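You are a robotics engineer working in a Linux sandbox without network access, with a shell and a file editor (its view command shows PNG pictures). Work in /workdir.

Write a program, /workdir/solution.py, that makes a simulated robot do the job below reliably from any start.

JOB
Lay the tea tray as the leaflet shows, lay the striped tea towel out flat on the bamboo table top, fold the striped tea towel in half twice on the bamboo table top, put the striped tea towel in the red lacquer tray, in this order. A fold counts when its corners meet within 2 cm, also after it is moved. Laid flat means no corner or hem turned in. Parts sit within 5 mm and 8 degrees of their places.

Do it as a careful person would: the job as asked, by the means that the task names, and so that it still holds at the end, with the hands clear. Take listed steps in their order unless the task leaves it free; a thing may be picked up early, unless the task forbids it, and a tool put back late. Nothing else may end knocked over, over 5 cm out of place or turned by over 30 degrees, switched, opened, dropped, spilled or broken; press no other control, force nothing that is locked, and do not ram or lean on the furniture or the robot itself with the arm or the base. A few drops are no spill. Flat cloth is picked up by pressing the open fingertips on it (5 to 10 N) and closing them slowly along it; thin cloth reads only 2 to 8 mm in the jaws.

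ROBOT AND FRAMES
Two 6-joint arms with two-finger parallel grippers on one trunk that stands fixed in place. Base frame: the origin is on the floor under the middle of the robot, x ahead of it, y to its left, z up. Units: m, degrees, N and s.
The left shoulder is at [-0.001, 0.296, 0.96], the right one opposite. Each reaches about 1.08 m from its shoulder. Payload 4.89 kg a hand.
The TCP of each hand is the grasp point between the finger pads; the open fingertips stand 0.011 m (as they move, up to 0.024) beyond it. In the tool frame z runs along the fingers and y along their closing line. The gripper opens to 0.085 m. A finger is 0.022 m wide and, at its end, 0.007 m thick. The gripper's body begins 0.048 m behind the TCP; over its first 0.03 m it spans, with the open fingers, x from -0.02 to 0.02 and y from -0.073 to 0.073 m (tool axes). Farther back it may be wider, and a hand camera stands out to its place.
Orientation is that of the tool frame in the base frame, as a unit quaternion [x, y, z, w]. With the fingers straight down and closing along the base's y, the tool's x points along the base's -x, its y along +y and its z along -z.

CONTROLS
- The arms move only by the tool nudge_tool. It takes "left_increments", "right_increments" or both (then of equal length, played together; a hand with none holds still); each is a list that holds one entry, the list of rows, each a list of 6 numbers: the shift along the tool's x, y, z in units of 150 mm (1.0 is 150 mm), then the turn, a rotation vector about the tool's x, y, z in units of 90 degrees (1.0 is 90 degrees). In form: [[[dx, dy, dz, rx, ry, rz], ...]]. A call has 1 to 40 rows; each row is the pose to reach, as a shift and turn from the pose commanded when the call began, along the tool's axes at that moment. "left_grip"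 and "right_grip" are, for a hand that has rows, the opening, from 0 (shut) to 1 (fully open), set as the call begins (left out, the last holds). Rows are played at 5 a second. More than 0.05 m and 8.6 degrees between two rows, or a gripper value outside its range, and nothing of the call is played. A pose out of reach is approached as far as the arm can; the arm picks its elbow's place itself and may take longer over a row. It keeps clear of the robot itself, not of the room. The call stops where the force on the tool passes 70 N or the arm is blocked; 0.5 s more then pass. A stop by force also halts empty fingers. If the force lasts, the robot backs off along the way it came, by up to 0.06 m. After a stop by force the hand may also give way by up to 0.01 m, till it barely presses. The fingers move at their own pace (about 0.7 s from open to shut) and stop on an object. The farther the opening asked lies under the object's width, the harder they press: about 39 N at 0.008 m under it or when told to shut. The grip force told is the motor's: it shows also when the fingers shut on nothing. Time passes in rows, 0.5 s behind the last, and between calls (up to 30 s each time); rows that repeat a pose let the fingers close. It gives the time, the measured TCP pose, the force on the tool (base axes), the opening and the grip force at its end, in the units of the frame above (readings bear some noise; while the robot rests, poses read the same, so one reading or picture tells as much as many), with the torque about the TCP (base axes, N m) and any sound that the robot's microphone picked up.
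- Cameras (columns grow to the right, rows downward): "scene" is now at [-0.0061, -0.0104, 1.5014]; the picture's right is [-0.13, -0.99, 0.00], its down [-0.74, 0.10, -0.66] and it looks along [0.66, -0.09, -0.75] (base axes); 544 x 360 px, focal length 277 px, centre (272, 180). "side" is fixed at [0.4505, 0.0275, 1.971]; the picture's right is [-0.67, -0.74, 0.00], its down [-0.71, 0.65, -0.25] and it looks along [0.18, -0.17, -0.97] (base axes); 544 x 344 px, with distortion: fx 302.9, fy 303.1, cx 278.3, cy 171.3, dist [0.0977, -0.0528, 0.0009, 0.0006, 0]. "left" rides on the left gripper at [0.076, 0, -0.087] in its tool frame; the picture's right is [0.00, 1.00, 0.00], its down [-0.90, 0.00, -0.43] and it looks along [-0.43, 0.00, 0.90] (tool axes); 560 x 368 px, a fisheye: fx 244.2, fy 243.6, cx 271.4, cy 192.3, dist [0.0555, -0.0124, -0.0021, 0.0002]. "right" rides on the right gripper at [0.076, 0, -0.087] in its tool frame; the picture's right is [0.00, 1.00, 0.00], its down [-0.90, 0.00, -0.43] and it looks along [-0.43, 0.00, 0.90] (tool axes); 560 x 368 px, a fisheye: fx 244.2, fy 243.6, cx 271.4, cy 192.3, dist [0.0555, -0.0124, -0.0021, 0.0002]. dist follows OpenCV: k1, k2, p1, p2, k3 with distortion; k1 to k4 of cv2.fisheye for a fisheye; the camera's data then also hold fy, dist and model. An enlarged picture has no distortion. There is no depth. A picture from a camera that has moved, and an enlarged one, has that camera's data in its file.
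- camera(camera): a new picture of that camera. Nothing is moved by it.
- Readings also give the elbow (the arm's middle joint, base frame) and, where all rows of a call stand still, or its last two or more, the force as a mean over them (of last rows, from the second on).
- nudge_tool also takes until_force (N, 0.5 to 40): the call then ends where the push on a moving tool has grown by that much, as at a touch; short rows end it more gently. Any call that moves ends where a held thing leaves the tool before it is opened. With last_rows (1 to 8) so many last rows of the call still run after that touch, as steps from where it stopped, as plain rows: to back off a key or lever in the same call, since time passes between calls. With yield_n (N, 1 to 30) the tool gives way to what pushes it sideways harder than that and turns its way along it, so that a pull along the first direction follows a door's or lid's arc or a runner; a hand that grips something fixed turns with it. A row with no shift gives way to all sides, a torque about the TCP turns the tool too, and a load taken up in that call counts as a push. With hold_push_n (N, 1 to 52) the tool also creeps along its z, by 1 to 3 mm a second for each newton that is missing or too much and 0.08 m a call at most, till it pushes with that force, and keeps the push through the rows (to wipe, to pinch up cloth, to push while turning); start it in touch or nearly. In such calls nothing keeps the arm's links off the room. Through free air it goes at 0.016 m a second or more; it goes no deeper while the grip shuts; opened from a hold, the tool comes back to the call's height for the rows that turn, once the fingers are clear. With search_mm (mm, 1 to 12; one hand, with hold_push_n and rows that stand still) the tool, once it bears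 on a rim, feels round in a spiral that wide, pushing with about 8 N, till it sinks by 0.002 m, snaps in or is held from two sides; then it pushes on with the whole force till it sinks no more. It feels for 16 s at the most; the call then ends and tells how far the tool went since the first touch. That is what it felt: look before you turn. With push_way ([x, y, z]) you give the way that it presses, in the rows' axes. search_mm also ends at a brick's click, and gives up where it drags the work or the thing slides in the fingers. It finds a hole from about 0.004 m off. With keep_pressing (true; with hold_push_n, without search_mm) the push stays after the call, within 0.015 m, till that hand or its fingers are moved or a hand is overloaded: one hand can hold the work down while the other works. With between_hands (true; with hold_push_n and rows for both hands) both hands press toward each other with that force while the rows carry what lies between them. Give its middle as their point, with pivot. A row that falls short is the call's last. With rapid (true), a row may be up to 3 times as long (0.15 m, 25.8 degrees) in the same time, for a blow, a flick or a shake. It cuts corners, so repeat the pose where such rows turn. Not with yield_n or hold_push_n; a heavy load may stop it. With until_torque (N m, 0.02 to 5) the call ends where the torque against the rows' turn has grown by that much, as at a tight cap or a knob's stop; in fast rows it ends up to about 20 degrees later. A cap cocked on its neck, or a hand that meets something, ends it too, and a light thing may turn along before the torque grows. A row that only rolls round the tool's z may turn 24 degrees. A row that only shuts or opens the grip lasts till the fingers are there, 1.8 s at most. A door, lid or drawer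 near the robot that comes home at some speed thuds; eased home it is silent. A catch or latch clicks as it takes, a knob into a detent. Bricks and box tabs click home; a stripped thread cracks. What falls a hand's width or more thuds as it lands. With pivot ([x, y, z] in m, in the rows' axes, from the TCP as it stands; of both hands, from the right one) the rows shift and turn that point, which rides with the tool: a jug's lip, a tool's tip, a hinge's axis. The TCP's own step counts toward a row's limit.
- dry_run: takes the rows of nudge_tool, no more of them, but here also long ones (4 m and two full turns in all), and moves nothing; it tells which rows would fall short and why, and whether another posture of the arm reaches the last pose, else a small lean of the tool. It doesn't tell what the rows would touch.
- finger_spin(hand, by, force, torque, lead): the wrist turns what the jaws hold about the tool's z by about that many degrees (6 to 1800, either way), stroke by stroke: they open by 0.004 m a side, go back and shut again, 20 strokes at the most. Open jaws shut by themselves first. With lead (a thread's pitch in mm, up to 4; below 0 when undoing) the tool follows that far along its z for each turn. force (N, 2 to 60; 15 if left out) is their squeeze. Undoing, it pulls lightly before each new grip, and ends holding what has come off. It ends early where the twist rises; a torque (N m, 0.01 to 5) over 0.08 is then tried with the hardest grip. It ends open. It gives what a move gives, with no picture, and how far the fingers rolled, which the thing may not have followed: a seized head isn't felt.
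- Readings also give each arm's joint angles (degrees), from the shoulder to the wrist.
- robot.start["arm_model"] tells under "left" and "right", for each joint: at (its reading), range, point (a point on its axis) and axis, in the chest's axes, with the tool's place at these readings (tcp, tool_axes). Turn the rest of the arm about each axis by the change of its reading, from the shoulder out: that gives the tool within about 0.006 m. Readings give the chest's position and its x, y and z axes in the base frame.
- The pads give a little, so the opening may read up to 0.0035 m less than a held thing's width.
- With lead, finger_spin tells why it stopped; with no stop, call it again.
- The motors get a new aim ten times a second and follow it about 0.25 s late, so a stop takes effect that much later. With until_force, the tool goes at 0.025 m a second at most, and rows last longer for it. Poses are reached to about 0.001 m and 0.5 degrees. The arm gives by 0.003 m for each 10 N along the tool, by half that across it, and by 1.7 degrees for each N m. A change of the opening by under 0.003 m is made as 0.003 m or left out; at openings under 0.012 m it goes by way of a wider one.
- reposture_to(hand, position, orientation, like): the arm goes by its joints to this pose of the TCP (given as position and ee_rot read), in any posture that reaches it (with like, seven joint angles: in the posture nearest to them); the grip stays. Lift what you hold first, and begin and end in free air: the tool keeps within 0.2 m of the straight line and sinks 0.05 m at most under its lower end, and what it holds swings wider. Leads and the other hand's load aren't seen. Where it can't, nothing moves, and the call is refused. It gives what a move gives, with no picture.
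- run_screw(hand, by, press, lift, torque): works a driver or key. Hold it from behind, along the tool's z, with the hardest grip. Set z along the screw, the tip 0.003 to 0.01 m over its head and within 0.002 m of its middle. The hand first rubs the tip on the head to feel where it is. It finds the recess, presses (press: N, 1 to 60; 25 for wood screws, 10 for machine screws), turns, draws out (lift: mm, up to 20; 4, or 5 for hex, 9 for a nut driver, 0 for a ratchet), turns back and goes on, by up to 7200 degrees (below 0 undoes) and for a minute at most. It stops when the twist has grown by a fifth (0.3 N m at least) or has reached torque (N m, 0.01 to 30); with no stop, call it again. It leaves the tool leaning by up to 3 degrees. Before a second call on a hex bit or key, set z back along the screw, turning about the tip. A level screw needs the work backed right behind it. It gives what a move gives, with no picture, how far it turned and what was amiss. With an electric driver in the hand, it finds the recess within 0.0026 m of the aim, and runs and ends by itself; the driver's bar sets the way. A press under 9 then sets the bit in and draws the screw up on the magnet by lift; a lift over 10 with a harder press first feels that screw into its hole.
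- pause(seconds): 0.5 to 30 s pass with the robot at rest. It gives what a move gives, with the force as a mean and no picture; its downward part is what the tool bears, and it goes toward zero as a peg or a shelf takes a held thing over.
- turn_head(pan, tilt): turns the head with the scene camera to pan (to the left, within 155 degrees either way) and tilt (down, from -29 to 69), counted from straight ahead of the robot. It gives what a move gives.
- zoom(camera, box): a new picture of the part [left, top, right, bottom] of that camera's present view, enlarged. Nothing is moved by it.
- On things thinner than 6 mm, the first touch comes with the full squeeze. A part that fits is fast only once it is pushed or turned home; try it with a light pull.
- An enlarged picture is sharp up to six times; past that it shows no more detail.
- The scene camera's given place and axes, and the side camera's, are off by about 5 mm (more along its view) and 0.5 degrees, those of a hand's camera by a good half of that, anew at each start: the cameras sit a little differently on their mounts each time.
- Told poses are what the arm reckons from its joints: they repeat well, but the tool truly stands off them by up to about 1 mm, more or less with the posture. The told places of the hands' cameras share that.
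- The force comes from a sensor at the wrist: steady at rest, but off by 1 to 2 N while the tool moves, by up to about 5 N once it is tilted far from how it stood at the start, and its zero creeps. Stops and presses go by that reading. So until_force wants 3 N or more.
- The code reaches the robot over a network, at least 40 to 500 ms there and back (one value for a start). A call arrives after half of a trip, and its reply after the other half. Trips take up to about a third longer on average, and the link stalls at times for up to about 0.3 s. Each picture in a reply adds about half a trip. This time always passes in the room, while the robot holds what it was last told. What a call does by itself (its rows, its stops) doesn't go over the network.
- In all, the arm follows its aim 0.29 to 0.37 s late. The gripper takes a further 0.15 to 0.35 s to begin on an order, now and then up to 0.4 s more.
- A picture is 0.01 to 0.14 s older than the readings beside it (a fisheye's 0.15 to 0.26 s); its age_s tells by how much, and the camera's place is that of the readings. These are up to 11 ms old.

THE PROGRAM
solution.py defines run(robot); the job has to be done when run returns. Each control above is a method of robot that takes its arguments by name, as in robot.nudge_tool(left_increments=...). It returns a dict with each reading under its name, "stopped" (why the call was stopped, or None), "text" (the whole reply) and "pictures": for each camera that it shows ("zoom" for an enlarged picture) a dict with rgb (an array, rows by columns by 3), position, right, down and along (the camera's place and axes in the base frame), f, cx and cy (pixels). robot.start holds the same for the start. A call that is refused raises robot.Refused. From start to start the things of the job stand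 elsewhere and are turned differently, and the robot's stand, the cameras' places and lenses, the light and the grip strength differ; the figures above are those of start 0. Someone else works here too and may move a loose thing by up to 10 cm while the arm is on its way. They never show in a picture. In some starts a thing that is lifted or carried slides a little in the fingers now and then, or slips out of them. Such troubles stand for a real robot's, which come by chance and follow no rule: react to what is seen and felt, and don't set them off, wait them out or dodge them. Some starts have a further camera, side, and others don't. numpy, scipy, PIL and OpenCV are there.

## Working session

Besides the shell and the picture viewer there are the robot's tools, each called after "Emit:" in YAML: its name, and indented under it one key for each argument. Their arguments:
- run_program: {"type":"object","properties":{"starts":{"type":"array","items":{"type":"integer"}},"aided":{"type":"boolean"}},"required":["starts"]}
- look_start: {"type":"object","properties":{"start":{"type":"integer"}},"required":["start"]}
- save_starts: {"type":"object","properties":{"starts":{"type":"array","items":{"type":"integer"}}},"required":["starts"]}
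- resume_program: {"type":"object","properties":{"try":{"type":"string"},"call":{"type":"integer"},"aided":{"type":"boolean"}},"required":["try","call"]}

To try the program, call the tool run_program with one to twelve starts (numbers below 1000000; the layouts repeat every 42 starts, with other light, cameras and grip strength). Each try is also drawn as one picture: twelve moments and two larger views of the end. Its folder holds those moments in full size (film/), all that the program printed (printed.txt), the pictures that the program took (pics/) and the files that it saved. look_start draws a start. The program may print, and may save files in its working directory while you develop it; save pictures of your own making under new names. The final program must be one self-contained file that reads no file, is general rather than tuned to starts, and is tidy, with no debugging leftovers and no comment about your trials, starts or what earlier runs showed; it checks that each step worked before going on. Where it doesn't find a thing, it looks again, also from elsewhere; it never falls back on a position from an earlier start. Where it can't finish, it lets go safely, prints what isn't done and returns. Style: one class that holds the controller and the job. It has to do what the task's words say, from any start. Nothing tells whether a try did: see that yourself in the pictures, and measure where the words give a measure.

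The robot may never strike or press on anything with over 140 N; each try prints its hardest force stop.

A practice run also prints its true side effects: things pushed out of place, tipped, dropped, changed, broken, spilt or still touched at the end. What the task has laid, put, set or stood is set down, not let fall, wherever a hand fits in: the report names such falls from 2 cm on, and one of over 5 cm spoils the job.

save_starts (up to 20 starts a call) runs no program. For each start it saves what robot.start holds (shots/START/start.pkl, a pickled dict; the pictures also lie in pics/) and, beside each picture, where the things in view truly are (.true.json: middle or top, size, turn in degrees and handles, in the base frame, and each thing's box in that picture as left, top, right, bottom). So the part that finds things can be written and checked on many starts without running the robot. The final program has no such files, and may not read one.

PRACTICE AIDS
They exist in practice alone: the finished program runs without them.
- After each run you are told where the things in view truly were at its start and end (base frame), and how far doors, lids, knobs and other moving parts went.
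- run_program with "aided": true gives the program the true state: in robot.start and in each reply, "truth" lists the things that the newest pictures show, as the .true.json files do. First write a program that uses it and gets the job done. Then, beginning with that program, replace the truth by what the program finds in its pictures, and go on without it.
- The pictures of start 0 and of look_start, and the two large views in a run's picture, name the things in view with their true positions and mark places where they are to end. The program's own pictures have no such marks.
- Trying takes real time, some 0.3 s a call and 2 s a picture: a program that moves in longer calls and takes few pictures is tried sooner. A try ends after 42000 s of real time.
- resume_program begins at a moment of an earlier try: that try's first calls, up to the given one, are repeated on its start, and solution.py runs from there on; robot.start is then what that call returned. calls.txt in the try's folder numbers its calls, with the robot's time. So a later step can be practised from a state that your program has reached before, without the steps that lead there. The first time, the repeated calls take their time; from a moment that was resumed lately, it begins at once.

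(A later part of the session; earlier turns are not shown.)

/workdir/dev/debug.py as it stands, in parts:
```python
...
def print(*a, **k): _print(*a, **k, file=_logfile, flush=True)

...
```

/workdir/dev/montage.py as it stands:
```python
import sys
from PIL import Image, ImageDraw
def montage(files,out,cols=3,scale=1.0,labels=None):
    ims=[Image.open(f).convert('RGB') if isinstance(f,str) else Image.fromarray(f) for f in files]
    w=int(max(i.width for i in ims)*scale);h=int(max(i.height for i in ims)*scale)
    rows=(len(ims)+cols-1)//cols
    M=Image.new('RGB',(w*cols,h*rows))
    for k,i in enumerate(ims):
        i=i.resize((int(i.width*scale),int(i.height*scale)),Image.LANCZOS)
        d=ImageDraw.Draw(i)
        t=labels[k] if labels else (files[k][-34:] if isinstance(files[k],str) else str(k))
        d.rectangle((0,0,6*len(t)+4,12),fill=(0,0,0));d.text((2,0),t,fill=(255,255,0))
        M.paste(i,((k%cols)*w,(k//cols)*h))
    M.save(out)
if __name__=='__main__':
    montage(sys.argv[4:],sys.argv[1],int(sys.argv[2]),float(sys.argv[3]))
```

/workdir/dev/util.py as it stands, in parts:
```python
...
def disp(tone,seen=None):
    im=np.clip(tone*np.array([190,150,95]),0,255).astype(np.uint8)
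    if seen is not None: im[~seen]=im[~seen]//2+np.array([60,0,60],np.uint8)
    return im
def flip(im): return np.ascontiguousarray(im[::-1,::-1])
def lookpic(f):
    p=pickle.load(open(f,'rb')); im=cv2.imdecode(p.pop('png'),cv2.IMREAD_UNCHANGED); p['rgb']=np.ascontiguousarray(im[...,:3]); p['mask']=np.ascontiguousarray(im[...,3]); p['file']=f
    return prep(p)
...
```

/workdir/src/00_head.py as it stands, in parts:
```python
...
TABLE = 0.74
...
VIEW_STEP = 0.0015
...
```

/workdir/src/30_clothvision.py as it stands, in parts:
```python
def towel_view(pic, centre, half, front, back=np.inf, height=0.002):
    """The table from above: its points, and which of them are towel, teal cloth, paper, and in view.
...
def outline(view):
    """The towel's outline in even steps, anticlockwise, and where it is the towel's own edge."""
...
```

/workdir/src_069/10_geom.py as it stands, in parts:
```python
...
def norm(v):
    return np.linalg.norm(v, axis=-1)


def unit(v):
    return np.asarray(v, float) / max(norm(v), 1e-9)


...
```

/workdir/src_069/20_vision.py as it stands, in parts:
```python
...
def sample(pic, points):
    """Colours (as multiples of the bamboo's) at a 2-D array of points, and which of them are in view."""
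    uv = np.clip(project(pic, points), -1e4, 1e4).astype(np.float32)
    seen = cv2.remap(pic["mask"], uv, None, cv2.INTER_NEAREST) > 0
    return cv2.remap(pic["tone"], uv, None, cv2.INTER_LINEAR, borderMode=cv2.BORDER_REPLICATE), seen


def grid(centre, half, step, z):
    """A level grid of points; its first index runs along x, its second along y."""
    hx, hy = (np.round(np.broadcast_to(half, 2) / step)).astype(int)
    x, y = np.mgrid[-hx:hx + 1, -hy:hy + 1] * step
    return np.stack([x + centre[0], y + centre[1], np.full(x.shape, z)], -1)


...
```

View /workdir/view/m.jpg

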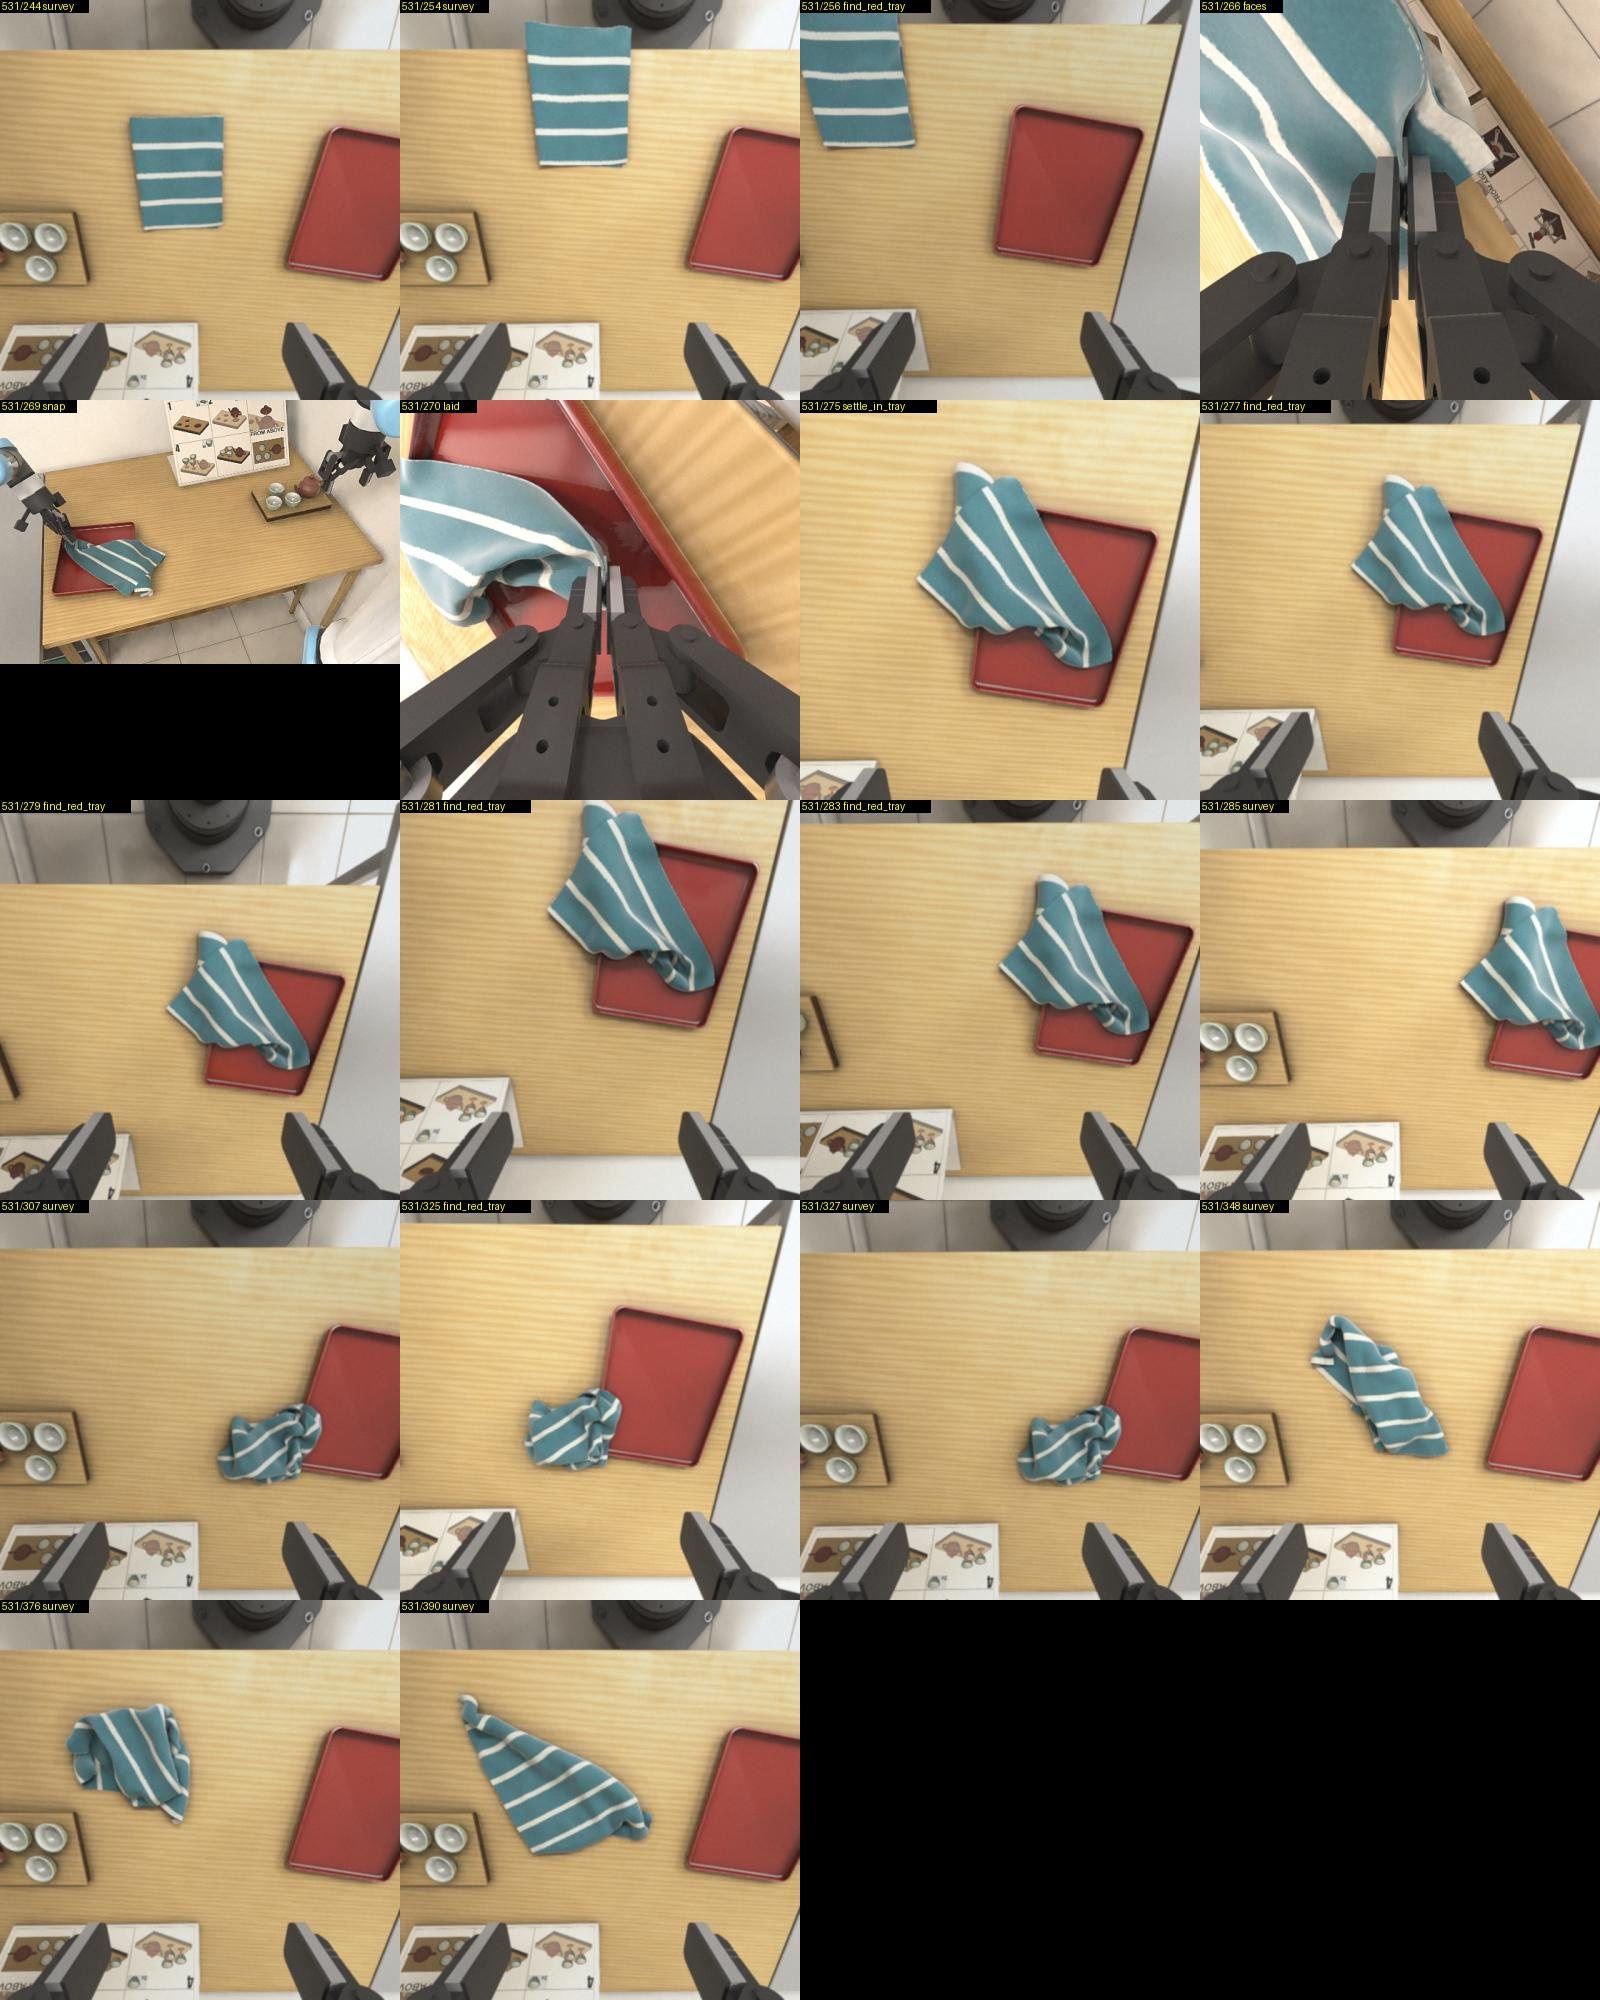

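```bash
cd /workdir; cat > dev/t97.py <<'EOF'
import re,sys,glob,ast,numpy as np
sp=lambda A,j=3:np.linalg.norm((A[:,None]-A)[...,:j],axis=-1).max()
rows=[]
for pat in sys.argv[1:]:
  for d in sorted(glob.glob(f'/workdir/runs/{pat}_start*')):
    try: L=open(d+'/log.txt').read().splitlines()
    except Exception: continue
    for i,l in enumerate(L):
        if 'TOWEL faces' in l:
            o=ast.literal_eval(l[l.rindex('['):]); C=np.array(ast.literal_eval(re.search(r'\[\[.*\]\]',l)[0]))
            if sp(C)>100: continue
            tip=np.array(ast.literal_eval(re.search(r'tips (\[\[.*?\]\])',L[i+1])[1]))[0]
            prev=[m for m in L[:i] if 'TOWEL check2' in m][-1]; P=np.array(ast.literal_eval(re.search(r'\[\[.*\]\]',prev)[0]))
            nx=[k for k in range(i+1,len(L)) if 'TOWEL check' in L[k]]
            if not nx: continue
            E=np.array(ast.literal_eval(re.search(r'\[\[.*\]\]',L[nx[0]])[0]))
            k=np.argsort(P[:,2])
            rows.append((o[0],d[-12:],'end %3.0f'%sp(E),'True' in L[nx[0]+1],'pre x',P[k,0].tolist(),'y',(P[k,1]-tip[1]).astype(int).tolist(),'z',P[k,2].tolist(),'held z',C[k,2].tolist()))
for r in sorted(rows): print(*r)
EOF
python3 dev/t97.py '06[5-9]' '07[49]'
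```

```text
0.0 /065_start86 end  18 False pre x [-20, -24, -24, -27] y [11, 14, 16, 20] z [-14, -4, -3, 6] held z [-20, -14, -14, -6]
0.0024 079_start531 end 305 False pre x [-23, -23, -25, -24] y [12, 18, 21, 22] z [-8, -6, -5, 0] held z [-24, -10, -10, 11]
0.0038 069_start391 end   9 True pre x [-16, -24, -24, -24] y [18, 16, 20, 19] z [-13, -1, 1, 3] held z [21, 23, 28, 29]
0.0038 074_start463 end  13 True pre x [-14, -16, -22, -23] y [15, 12, 19, 18] z [-6, 1, 3, 5] held z [16, 16, 24, 28]
0.0039 065_start107 end  13 True pre x [-20, -24, -26, -24] y [22, 20, 21, 17] z [-8, 4, 6, 8] held z [20, 27, 32, 31]
0.0039 066_start266 end  13 True pre x [-21, -24, -27, -24] y [19, 12, 16, 15] z [-15, 0, 3, 4] held z [20, 20, 27, 28]
0.0039 067_start294 end  12 True pre x [-23, -26, -23, -22] y [14, 9, 20, 18] z [-12, -7, -4, -2] held z [19, 21, 27, 29]
0.0039 067_start299 end   9 True pre x [-19, -23, -23, -17] y [14, 21, 19, 21] z [-15, -7, 0, 3] held z [19, 24, 27, 28]
0.0039 069_start386 end  14 True pre x [-18, -19, -23, -23] y [23, 19, 18, 17] z [-8, 2, 3, 4] held z [22, 25, 30, 31]
0.0039 074_start473 end  22 True pre x [-22, -21, -22, -22] y [14, 18, 20, 19] z [-14, -10, -4, 12] held z [18, 24, 28, 29]
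0.0039 074_start479 end  14 True pre x [-17, -20, -23, -24] y [20, 16, 18, 16] z [-8, 0, 2, 3] held z [22, 23, 28, 30]
0.004 /065_start88 end   8 True pre x [-19, -26, -20, -23] y [17, 19, 22, 20] z [-11, -4, -4, -2] held z [20, 29, 26, 32]
0.004 /065_start96 end  12 True pre x [-23, -21, -22, -23] y [15, 21, 14, 15] z [-8, -7, -4, 1] held z [22, 27, 27, 28]
0.004 065_start111 end  21 True pre x [-16, -26, -23, -25] y [22, 10, 14, 4] z [-17, -2, 0, 1] held z [24, 26, 25, 24]
0.004 065_start112 end  13 True pre x [-12, -23, -25, -24] y [19, 15, 14, 11] z [-17, -2, -2, 1] held z [25, 30, 31, 32]
0.004 067_start304 end   7 True pre x [-19, -22, -21, -19] y [19, 17, 19, 16] z [-14, -9, -8, -4] held z [22, 25, 29, 28]
0.004 067_start325 end  16 True pre x [-23, -18, -17, -26] y [8, 14, 13, 0] z [-10, 2, 7, 8] held z [19, 24, 25, 19]
0.004 068_start343 end  11 True pre x [-20, -22, -29, -24] y [15, 17, 19, 18] z [-10, -2, 0, 2] held z [20, 24, 31, 30]
0.004 068_start351 end  12 True pre x [-18, -21, -22, -21] y [23, 19, 19, 15] z [-10, -5, -3, -1] held z [23, 25, 28, 28]
0.004 069_start384 end  16 True pre x [-21, -23, -23, -23] y [10, 20, 5, 18] z [-10, 0, 1, 2] held z [19, 29, 19, 29]
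0.004 069_start397 end  14 True pre x [-17, -22, -21, -24] y [11, 16, 15, 4] z [-13, -2, 0, 1] held z [17, 26, 28, 18]
0.004 074_start469 end  12 True pre x [-17, -18, -23, -22] y [17, 19, 22, 19] z [-10, -5, -2, 5] held z [18, 23, 29, 29]
0.004 074_start472 end  10 True pre x [-21, -21, -20, -23] y [14, 18, 15, 20] z [-7, -6, -5, 1] held z [19, 29, 22, 30]
0.004 074_start480 end  13 True pre x [-19, -23, -24, -24] y [21, 14, 18, 17] z [-14, -2, -1, 1] held z [23, 24, 29, 30]
0.004 079_start525 end  18 True pre x [-16, -15, -20, -22] y [17, 20, 21, 17] z [-3, -1, 2, 8] held z [17, 22, 27, 30]
0.004 079_start534 end  10 True pre x [-12, -19, -22, -23] y [17, 13, 19, 15] z [-13, -4, -3, -1] held z [18, 19, 26, 27]
0.0041 /065_start91 end  25 True pre x [-12, -20, -21, -21] y [12, 19, 17, 15] z [-18, -8, -6, -2] held z [4, 24, 25, 27]
0.0041 066_start272 end   7 True pre x [-18, -22, -23, -20] y [18, 16, 15, 15] z [-14, -7, -5, -2] held z [17, 22, 25, 26]
0.0041 074_start487 end  13 True pre x [-20, -19, -19, -19] y [16, 23, 16, 17] z [-8, -6, -4, 5] held z [20, 25, 24, 27]
0.0041 079_start529 end   9 True pre x [-20, -25, -21, -20] y [17, 14, 23, 21] z [-16, -7, -2, 1] held z [20, 22, 27, 29]
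0.0043 /065_start86 end  18 False pre x [-21, -25, -25, -30] y [11, 20, 20, 21] z [-15, -11, -9, -3] held z [22, 27, 32, 36]
0.0043 /065_start87 end  14 True pre x [-23, -28, -21, -22] y [16, 7, 20, 12] z [-15, -6, -6, -2] held z [20, 19, 29, 26]
0.0043 065_start103 end  18 True pre x [-20, -24, -24, -24] y [22, 17, 13, 5] z [-13, -4, -3, 0] held z [25, 26, 27, 25]
0.0043 066_start258 end  24 False pre x [-12, -24, -24, -16] y [21, 10, 3, 17] z [-11, 2, 3, 6] held z [20, 23, 22, 23]
0.0043 066_start260 end  15 True pre x [-18, -22, -16, -17] y [17, 3, 16, 9] z [-13, 1, 6, 6] held z [19, 18, 22, 22]
0.0043 066_start273 end  16 True pre x [-19, -19, -21, -25] y [21, 20, 19, 14] z [-5, -1, 3, 3] held z [23, 26, 29, 31]
0.0043 066_start274 end  13 True pre x [-19, -25, -20, -20] y [11, 6, 17, 10] z [-15, -7, -3, 0] held z [19, 21, 26, 25]
0.0043 067_start323 end  10 True pre x [-16, -20, -23, -19] y [16, 17, 21, 21] z [-11, -7, -5, 0] held z [19, 24, 30, 31]
0.0043 067_start324 end   9 True pre x [-22, -24, -26, -24] y [18, 15, 22, 18] z [-12, -11, -4, -2] held z [25, 25, 31, 31]
0.0043 068_start361 end  13 True pre x [-16, -20, -23, -21] y [18, 15, 17, 11] z [-9, -4, -3, -1] held z [19, 21, 26, 25]
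0.0043 069_start380 end   7 True pre x [-19, -23, -19, -19] y [20, 15, 19, 18] z [-14, -5, 1, 3] held z [22, 23, 26, 27]
0.0043 069_start383 end  14 True pre x [-16, -19, -26, -23] y [23, 23, 21, 22] z [-6, 3, 6, 7] held z [23, 26, 31, 32]
0.0043 069_start400 end   8 True pre x [-21, -25, -24, -22] y [16, 11, 20, 15] z [-13, -5, -4, -1] held z [20, 20, 28, 28]
0.0043 079_start506 end   9 True pre x [-16, -19, -24, -21] y [21, 19, 22, 21] z [-9, -2, -1, 2] held z [22, 22, 29, 30]
0.0044 /065_start93 end  18 True pre x [-23, -25, -14, -14] y [10, 14, 21, 22] z [-11, -1, 3, 14] held z [19, 25, 24, 28]
0.0044 /065_start95 end  15 True pre x [-21, -24, -19, -25] y [18, 20, 22, 16] z [-6, -6, -5, 5] held z [21, 30, 26, 29]
0.0044 066_start253 end  22 True pre x [-24, -21, -12, -15] y [14, 8, 22, 23] z [-16, -16, -3, 14] held z [25, 17, 27, 32]
0.0044 066_start267 end  25 True pre x [-16, -20, -9, -28] y [22, 15, -3, 13] z [-13, 3, 3, 6] held z [22, 22, 12, 29]
0.0044 066_start270 end  16 True pre x [-14, -24, -16, -24] y [18, 12, 14, 9] z [-7, 5, 6, 7] held z [20, 26, 20, 27]
0.0044 067_start296 end  11 True pre x [-20, -24, -21, -21] y [14, 6, 19, 15] z [-16, -2, 1, 2] held z [19, 20, 27, 27]
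0.0044 068_start345 end  20 True pre x [-18, -25, -19, -24] y [27, 15, 22, 10] z [-4, -2, 0, 2] held z [22, 26, 22, 26]
0.0044 068_start348 end  13 True pre x [-19, -21, -24, -25] y [20, 15, 16, 12] z [-7, -4, -4, 3] held z [21, 20, 26, 27]
0.0044 069_start378 end  17 True pre x [-16, -18, -22, -24] y [23, 15, 16, 10] z [-8, 0, 1, 1] held z [19, 20, 25, 26]
0.0044 069_start381 end  11 True pre x [-19, -25, -24, -25] y [15, 7, 18, 13] z [-11, -2, -2, 0] held z [18, 18, 27, 27]
0.0044 069_start388 end  10 True pre x [-25, -27, -22, -21] y [15, 9, 17, 17] z [-7, 4, 6, 8] held z [21, 22, 26, 28]
0.0044 069_start407 end  11 True pre x [-17, -18, -22, -21] y [18, 14, 18, 15] z [-4, -2, -1, 1] held z [19, 19, 26, 27]
0.0044 079_start521 end  11 True pre x [-14, -18, -25, -22] y [13, 16, 20, 19] z [-12, 0, 2, 4] held z [17, 21, 29, 29]
0.0045 065_start100 end  17 True pre x [-19, -25, -23, -23] y [19, 13, 15, 10] z [-18, -6, -5, -3] held z [20, 25, 24, 25]
0.0045 067_start295 end  14 True pre x [-21, -22, -16, -15] y [12, 18, 20, 22] z [-15, -10, 6, 7] held z [18, 24, 23, 27]
0.0045 067_start318 end  16 True pre x [-20, -25, -27, -22] y [18, 16, 13, 25] z [-13, 3, 3, 3] held z [18, 26, 24, 26]
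0.0045 067_start319 end  20 True pre x [-25, -23, -18, -17] y [11, 17, 22, 20] z [-7, -6, 3, 14] held z [14, 21, 25, 26]
0.0045 067_start320 end   8 True pre x [-22, -24, -18, -20] y [22, 20, 21, 16] z [-11, -5, -1, 1] held z [23, 27, 26, 27]
0.0045 079_start505 end   8 True pre x [-22, -24, -22, -24] y [20, 16, 23, 22] z [-16, -3, -3, -1] held z [25, 28, 31, 34]
0.0048 068_start341 end  23 True pre x [-18, -24, -7, -23] y [20, 17, 4, 18] z [-4, -2, 1, 6] held z [22, 26, 5, 28]
0.0048 074_start478 end  27 True pre x [-14, -23, -19, -18] y [15, 20, 18, 21] z [-20, -6, -4, 8] held z [3, 25, 26, 27]
0.0049 079_start513 end  14 True pre x [-20, -21, -24, -21] y [17, 15, 19, 15] z [-3, -2, 6, 9] held z [19, 20, 27, 27]
0.0055 068_start342 end  16 True pre x [-13, -26, -21, -22] y [19, 12, 15, 7] z [-13, -4, -2, -2] held z [19, 26, 22, 27]
0.0056 066_start269 end  16 True pre x [-23, -21, -25, -24] y [8, 17, 13, 17] z [-6, -4, -3, 11] held z [19, 25, 26, 30]
0.0073 065_start107 end  15 False pre x [-13, -16, -24, -21] y [32, 23, 23, 26] z [-8, 2, 2, 2] held z [25, 24, 32, 37]
0.0073 068_start337 end  18 True pre x [-21, -19, -25, -24] y [18, 22, 12, 14] z [-5, -4, -4, 9] held z [19, 24, 25, 29]
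```

```bash
cd /workdir; cat > dev/t98.py <<'EOF'
import re,sys,glob,ast,numpy as np
sp=lambda A,j=3:np.linalg.norm((A[:,None]-A)[...,:j],axis=-1).max()
rows=[]
for pat in sys.argv[1:]:
  for d in sorted(glob.glob(f'/workdir/runs/{pat}_start*')):
    try: L=open(d+'/log.txt').read().splitlines()
    except Exception: continue
    for i,l in enumerate(L):
        if 'TOWEL faces' in l:
            o=ast.literal_eval(l[l.rindex('['):]); C=np.array(ast.literal_eval(re.search(r'\[\[.*\]\]',l)[0]))
            if sp(C)<100: continue
            nx=[k for k in range(i+1,len(L)) if 'TOWEL check' in L[k]]
            if not nx: continue
            E=np.array(ast.literal_eval(re.search(r'\[\[.*\]\]',L[nx[0]])[0]))
            rows.append((round(o[0]*1e4),round(o[1]*1e4),'%.0f'%sp(E)+('' if 'True' in L[nx[0]+1] else 'X')))
print(' | '.join(' '.join(map(str,r)) for r in sorted(rows)))
EOF
python3 dev/t98.py '06[5-9]' '07[49]'
cat dev/util.py | head -30
cat > dev/t99.py <<'EOF'
exec(open('/workdir/dev/util.py').read())
import re
ims=[];tags=[]
for d in sorted(glob.glob('/workdir/runs/079_start*')):
    st=pickle.load(open(sorted(glob.glob(d+'/state*.pkl'))[0],'rb')); F,B,lane=st['front'],st['back'],st['lane']
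    for m in re.finditer(r'\[(\d+)\|.*HEIGHT seen (\S+) true (\S+) corner (\[.*?\]) off (\[.*?\])',open(d+'/log.txt').read()):
        n=int(m[1]); pic=lookpic(f'{d}/look{n:03d}.pkl'); top=lookpic(f'{d}/look{n-2:03d}.pkl'); corner=np.array(eval(m[4]))
        eye=pic['position']; way=unit(corner-eye[:2]); out=[]
        v0=towel_view(top,corner,.06,-np.inf,B); v1=towel_view(pic,corner,.06,-np.inf,B)
        a=((v0['points'][v0['towel']][:,:2]-corner)@way).max(); b=((v1['points'][v1['towel']][:,:2]-corner)@way).max()
        k0=((corner-top['position'][:2])@way)/(top['position'][2]-TABLE); k1=norm(corner-eye[:2])/(eye[2]-TABLE)
        print(d[-3:],n,'true',m[3],'seen',m[2],'new %.1f'%(1000*(b-a)/(k1-k0)),'a %.1f b %.1f'%(1000*a,1000*b),'trueoff %.1f'%(1000*np.array(eval(m[5]))@way),round(k0,2),round(k1,2))
        ims.append(cv2.resize(pic['rgb'],(300,300),interpolation=cv2.INTER_AREA)); tags.append(f'{d[-3:]} {n} t{m[3]} s{m[2]}')
montage(ims,'/workdir/view/m.jpg',7,1,tags)
EOF
python3 dev/t99.py | sort -k4 -g
```

```text
22 30 14 | 23 23 10 | 23 23 11 | 23 23 13 | 23 23 13 | 23 23 14 | 23 23 7 | 23 23 9 | 23 23 9 | 23 29 10 | 23 29 15 | 23 81 10 | 24 24 10 | 24 24 11 | 24 24 12 | 24 24 12 | 24 24 13 | 24 24 20 | 24 24 29X | 24 24 7 | 24 24 8 | 24 24 8 | 24 28 10 | 24 29 11 | 24 32 25 | 24 48 15 | 24 80 23 | 24 108 14 | 25 25 10 | 25 25 10 | 25 25 13 | 25 25 13 | 25 25 14 | 25 25 8 | 25 25 8 | 25 29 7 | 26 26 15 | 26 36 9 | 27 24 13 | 27 24 14 | 27 27 11 | 27 27 16 | 27 27 7 | 27 27 9 | 27 32 24 | 28 20 9X | 28 24 12 | 28 24 17 | 28 25 19 | 28 28 12 | 28 28 7 | 29 26 8 | 29 26 9 | 29 26 9 | 29 29 14 | 30 30 21 | 31 23 23 | 31 25 13 | 31 67 23 | 32 23 15 | 32 23 29 | 32 25 12 | 32 25 15X | 32 25 21 | 32 29 19 | 32 29 21 | 32 29 7 | 32 36 14 | 32 96 16 | 35 19 23X | 36 23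 23X | 36 24 17 | 40 25 7 | 41 24 7 | 41 28 10 | 44 24 16 | 49 24 19 | 72 22 22X | 664 657 289
import glob, json, pickle, sys
sys.path.insert(0,'/workdir/dev')
from montage import montage
from PIL import Image
for f in sorted(glob.glob('/workdir/src/[0-3]*.py')): exec(compile(open(f).read(),f,'exec'))
np.set_printoptions(precision=4, suppress=True, linewidth=200)
def truth(i):
    T={}
    for f in glob.glob(f'/workdir/shots/{i}/pics/*.true.json'):
        for t in json.load(open(f))['things']: T[t['name'],tuple(t.get('centre',t.get('top')))]=t
    return list(T.values())
def prep(pic):
    pic['tone']=toned(pic['rgb'],pic['mask']); return pic
def startpic(i,h):
    st=pickle.load(open(f'/workdir/shots/{i}/start.pkl','rb')); pic=st['pictures'][h]
    pic['mask']=unhidden(pic,np.array(st[h+'_position'])+finger_blocks(st[h+'_gripper_width'])@Rotation.from_quat(st[h+'_ee_rot']).as_matrix().T) if h!='scene' else np.ones(pic['rgb'].shape[:2],np.uint8)
    return prep(pic)
def filepic(f):
    pic={k:(np.array(v) if isinstance(v,list) else v) for k,v in json.load(open(f.replace('.png','.json'))).items()}
    pic['rgb']=np.array(Image.open(f).convert('RGB')); pic['mask']=np.ones(pic['rgb'].shape[:2],np.uint8)
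    return prep(pic)
def disp(tone,seen=None):
    im=np.clip(tone*np.array([190,150,95]),0,255).astype(np.uint8)
    if seen is not None: im[~seen]=im[~seen]//2+np.array([60,0,60],np.uint8)
    return im
def flip(im): return np.ascontiguousarray(im[::-1,::-1])
def lookpic(f):
    p=pickle.load(open(f,'rb')); im=cv2.imdecode(p.pop('png'),cv2.IMREAD_UNCHANGED); p['rgb']=np.ascontiguousarray(im[...,:3]); p['mask']=np.ascontiguousarray(im[...,3]); p['file']=f
    return prep(p)
def looks(pat,tag=None):
505 210 true 1.0 seen 2.7 new 4.4 a -1.2 b 5.7 trueoff -1.9 0.53 2.09
505 223 true 1.0 seen 2.3 new 4.3 a -1.9 b 4.9 trueoff -2.0 0.53 2.1
506 208 true 1.0 seen 2.4 new 3.6 a -0.6 b 5.6 trueoff 0.9 0.54 2.27
513 259 true 1.0 seen 1.6 new 3.1 a -1.3 b 3.5 trueoff -0.8 0.54 2.1
513 272 true 1.0 seen 2.2 new 3.4 a -0.6 b 4.8 trueoff 0.0 0.54 2.14
515 373 true 1.0 seen 3.7 new 9.2 a -6.5 b 8.5 trueoff -28.5 0.54 2.19
520 187 true 1.0 seen 3.3 new 5.8 a -2.0 b 7.6 trueoff -2.5 0.55 2.2
520 200 true 1.0 seen 3.3 new 5.7 a -2.0 b 7.5 trueoff -2.4 0.56 2.21
520 242 true 1.0 seen 1.7 new 3.0 a -1.2 b 3.9 trueoff -2.4 0.5 2.2
520 255 true 1.0 seen 1.8 new 3.4 a -1.8 b 4.0 trueoff -2.1 0.5 2.21
521 155 true 1.0 seen 0.0 new -0.7 a -2.0 b -3.1 trueoff -1.2 0.55 2.2
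521 168 true 1.0 seen 0.0 new 1.0 a -2.0 b -0.3 trueoff -0.2 0.54 2.19
525 155 true 1.0 seen 0.9 new 2.0 a -1.3 b 2.1 trueoff 3.1 0.53 2.19
525 328 true 1.0 seen 0.6 new 1.6 a -1.3 b 1.4 trueoff 2.6 0.54 2.17
529 193 true 1.0 seen 1.9 new 3.1 a -1.3 b 3.5 trueoff -0.9 0.55 2.13
534 167 true 1.0 seen 1.2 new 2.4 a -1.1 b 2.7 trueoff 1.7 0.53 2.17
534 180 true 1.0 seen 1.3 new 2.1 a -0.6 b 2.7 trueoff 1.6 0.52 2.16
515 352 true 2.0 seen 4.4 new 10.3 a -6.8 b 10.3 trueoff -27.1 0.54 2.21
531 155 true 2.0 seen 2.1 new 2.1 a -0.1 b 3.2 trueoff -1.7 0.56 2.18
531 168 true 2.0 seen 1.4 new 1.7 a 0.5 b 3.2 trueoff -1.1 0.56 2.2
505 155 true 4.0 seen 4.9 new 7.0 a -0.1 b 10.6 trueoff -1.4 0.55 2.07
505 168 true 4.0 seen 4.2 new 6.1 a -0.1 b 9.2 trueoff -1.5 0.55 2.08
525 286 true 5.0 seen 2.4 new 5.2 a -3.2 b 5.4 trueoff -0.1 0.49 2.17
529 151 true 5.0 seen 2.2 new 3.8 a -1.3 b 4.7 trueoff -2.7 0.54 2.11
516 401 true 6.0 seen 2.2 new 1.8 a 2.6 b 5.5 trueoff 1.4 0.56 2.18
515 310 true 11.0 seen 8.6 new 12.7 a 0.0 b 21.0 trueoff -5.9 0.56 2.21
513 217 true 14.0 seen 9.8 new 13.9 a 1.4 b 23.6 trueoff -3.1 0.54 2.14
```

View /workdir/view/m.jpg

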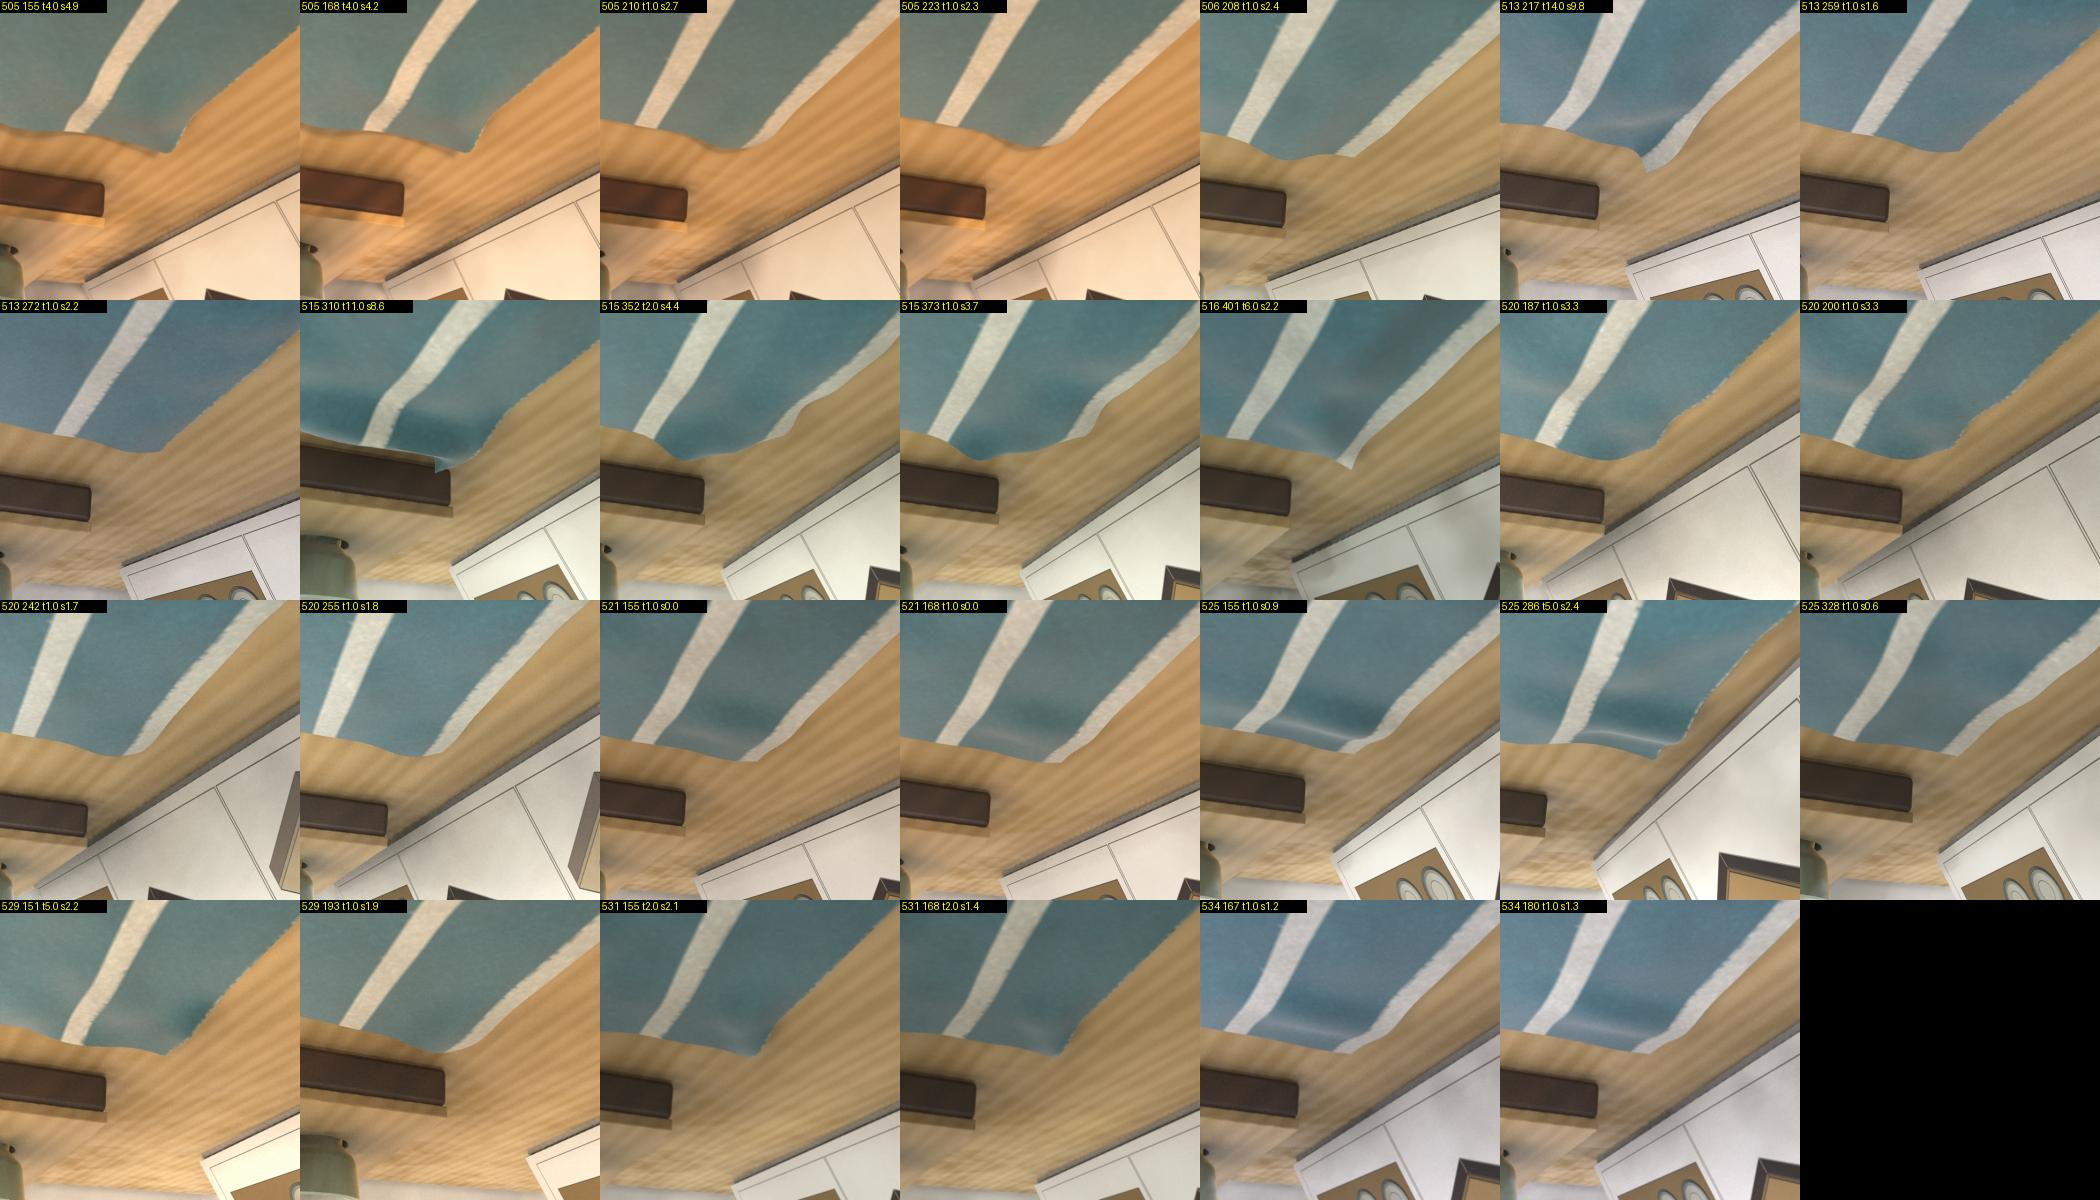

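```bash
cd /workdir; cat > dev/t99.py <<'EOF'
exec(open('/workdir/dev/util.py').read())
import re
ims=[];tags=[]
for d in sorted(glob.glob('/workdir/runs/079_start*')):
    st=pickle.load(open(sorted(glob.glob(d+'/state*.pkl'))[0],'rb')); F,B,lane=st['front'],st['back'],st['lane']
    for m in re.finditer(r'\[(\d+)\|.*HEIGHT seen (\S+) true (\S+) corner (\[.*?\]) off (\[.*?\])',open(d+'/log.txt').read()):
        n=int(m[1]); pic=lookpic(f'{d}/look{n:03d}.pkl'); corner=np.array(eval(m[4]))
        eye=pic['position']; way=unit(corner-eye[:2]); out=[]
        v1=towel_view(pic,corner,.06,-np.inf,B); P=v1['points'][v1['towel']][:,:2]-corner
        b=P@way; k1=norm(corner-eye[:2])/(eye[2]-TABLE)
        # area within a depth behind the tip, and the jut along the corner's diagonal
        A=[(b>b.max()-q).sum()*VIEW_STEP**2/q**2 for q in (.006,.01,.015)]
        along=P@way; across=P@(way[1],-way[0]); near=np.abs(across)<.004
        print(d[-3:],n,'true',m[3],'seen',m[2],'A',np.round(A,2),'b %.1f'%(1000*b.max()),'bnear %.1f'%(1000*along[near].max()),'across %.1f'%(1000*across[b.argmax()]))
        im=disp(sample(pic,grid(corner,.045,.0003,TABLE+.002))[0]); L=outline(v1)[0]
        for p in (L-corner+.045)/.0003: cv2.circle(im,(int(p[1]),int(p[0])),1,(255,0,0),-1)
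        cv2.circle(im,(150,150),2,(0,0,255),-1)
        ims.append(flip(im)); tags.append(f'{d[-3:]} {n} t{m[3]} s{m[2]}')
montage(ims,'/workdir/view/m.jpg',7,1,tags)
EOF
python3 dev/t99.py | sort -k4 -g
```

```text
505 210 true 1.0 seen 2.7 A [2.75 2.02 1.65] b 5.7 bnear 4.8 across 9.2
505 223 true 1.0 seen 2.3 A [2.62 1.98 1.62] b 4.9 bnear 3.4 across 7.3
506 208 true 1.0 seen 2.4 A [2.38 2.07 1.67] b 5.6 bnear -11.3 across 27.3
513 259 true 1.0 seen 1.6 A [3.06 2.18 1.74] b 3.5 bnear 3.4 across 10.0
513 272 true 1.0 seen 2.2 A [2.88 2.07 1.68] b 4.8 bnear 4.8 across 7.3
515 373 true 1.0 seen 3.7 A [1.69 1.58 1.47] b 8.5 bnear -3.2 across 28.5
520 187 true 1.0 seen 3.3 A [2.88 2.23 1.85] b 7.6 bnear 1.5 across 16.4
520 200 true 1.0 seen 3.3 A [2.88 2.23 1.88] b 7.5 bnear 1.5 across 16.4
520 242 true 1.0 seen 1.7 A [2.62 2.   1.64] b 3.9 bnear 1.6 across 9.9
520 255 true 1.0 seen 1.8 A [2.69 2.02 1.65] b 4.0 bnear 1.5 across 13.2
521 155 true 1.0 seen 0.0 A [3.06 2.43 2.08] b -3.1 bnear -6.0 across 10.2
521 168 true 1.0 seen 0.0 A [2.38 1.98 1.8 ] b -0.3 bnear -3.2 across 8.1
525 155 true 1.0 seen 0.9 A [2.31 1.8  1.59] b 2.1 bnear 2.1 across 2.6
525 328 true 1.0 seen 0.6 A [2.06 1.82 1.88] b 1.4 bnear 1.4 across 0.6
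529 193 true 1.0 seen 1.9 A [2.62 2.02 1.67] b 3.5 bnear 0.7 across 13.4
534 167 true 1.0 seen 1.2 A [2.56 2.07 1.8 ] b 2.7 bnear 2.7 across 1.2
534 180 true 1.0 seen 1.3 A [2.56 1.98 1.77] b 2.7 bnear 2.7 across 1.2
515 352 true 2.0 seen 4.4 A [1.94 1.76 1.53] b 10.3 bnear 0.1 across 27.8
531 155 true 2.0 seen 2.1 A [1.69 1.4  1.32] b 3.2 bnear 3.2 across -3.5
531 168 true 2.0 seen 1.4 A [1.69 1.37 1.33] b 3.2 bnear 3.2 across -3.5
505 155 true 4.0 seen 4.9 A [1.5  1.19 1.06] b 10.6 bnear 10.0 across -5.0
505 168 true 4.0 seen 4.2 A [1.69 1.28 1.12] b 9.2 bnear 7.9 across -5.7
525 286 true 5.0 seen 2.4 A [1.62 1.19 1.22] b 5.4 bnear 5.4 across 2.5
529 151 true 5.0 seen 2.2 A [1.56 1.78 1.85] b 4.7 bnear 4.7 across 0.6
516 401 true 6.0 seen 2.2 A [2.12 1.69 1.54] b 5.5 bnear 5.5 across 2.5
515 310 true 11.0 seen 8.6 A [0.94 0.76 0.66] b 21.0 bnear 20.2 across 4.6
513 217 true 14.0 seen 9.8 A [1.44 0.99 0.76] b 23.6 bnear 23.6 across 2.8
```

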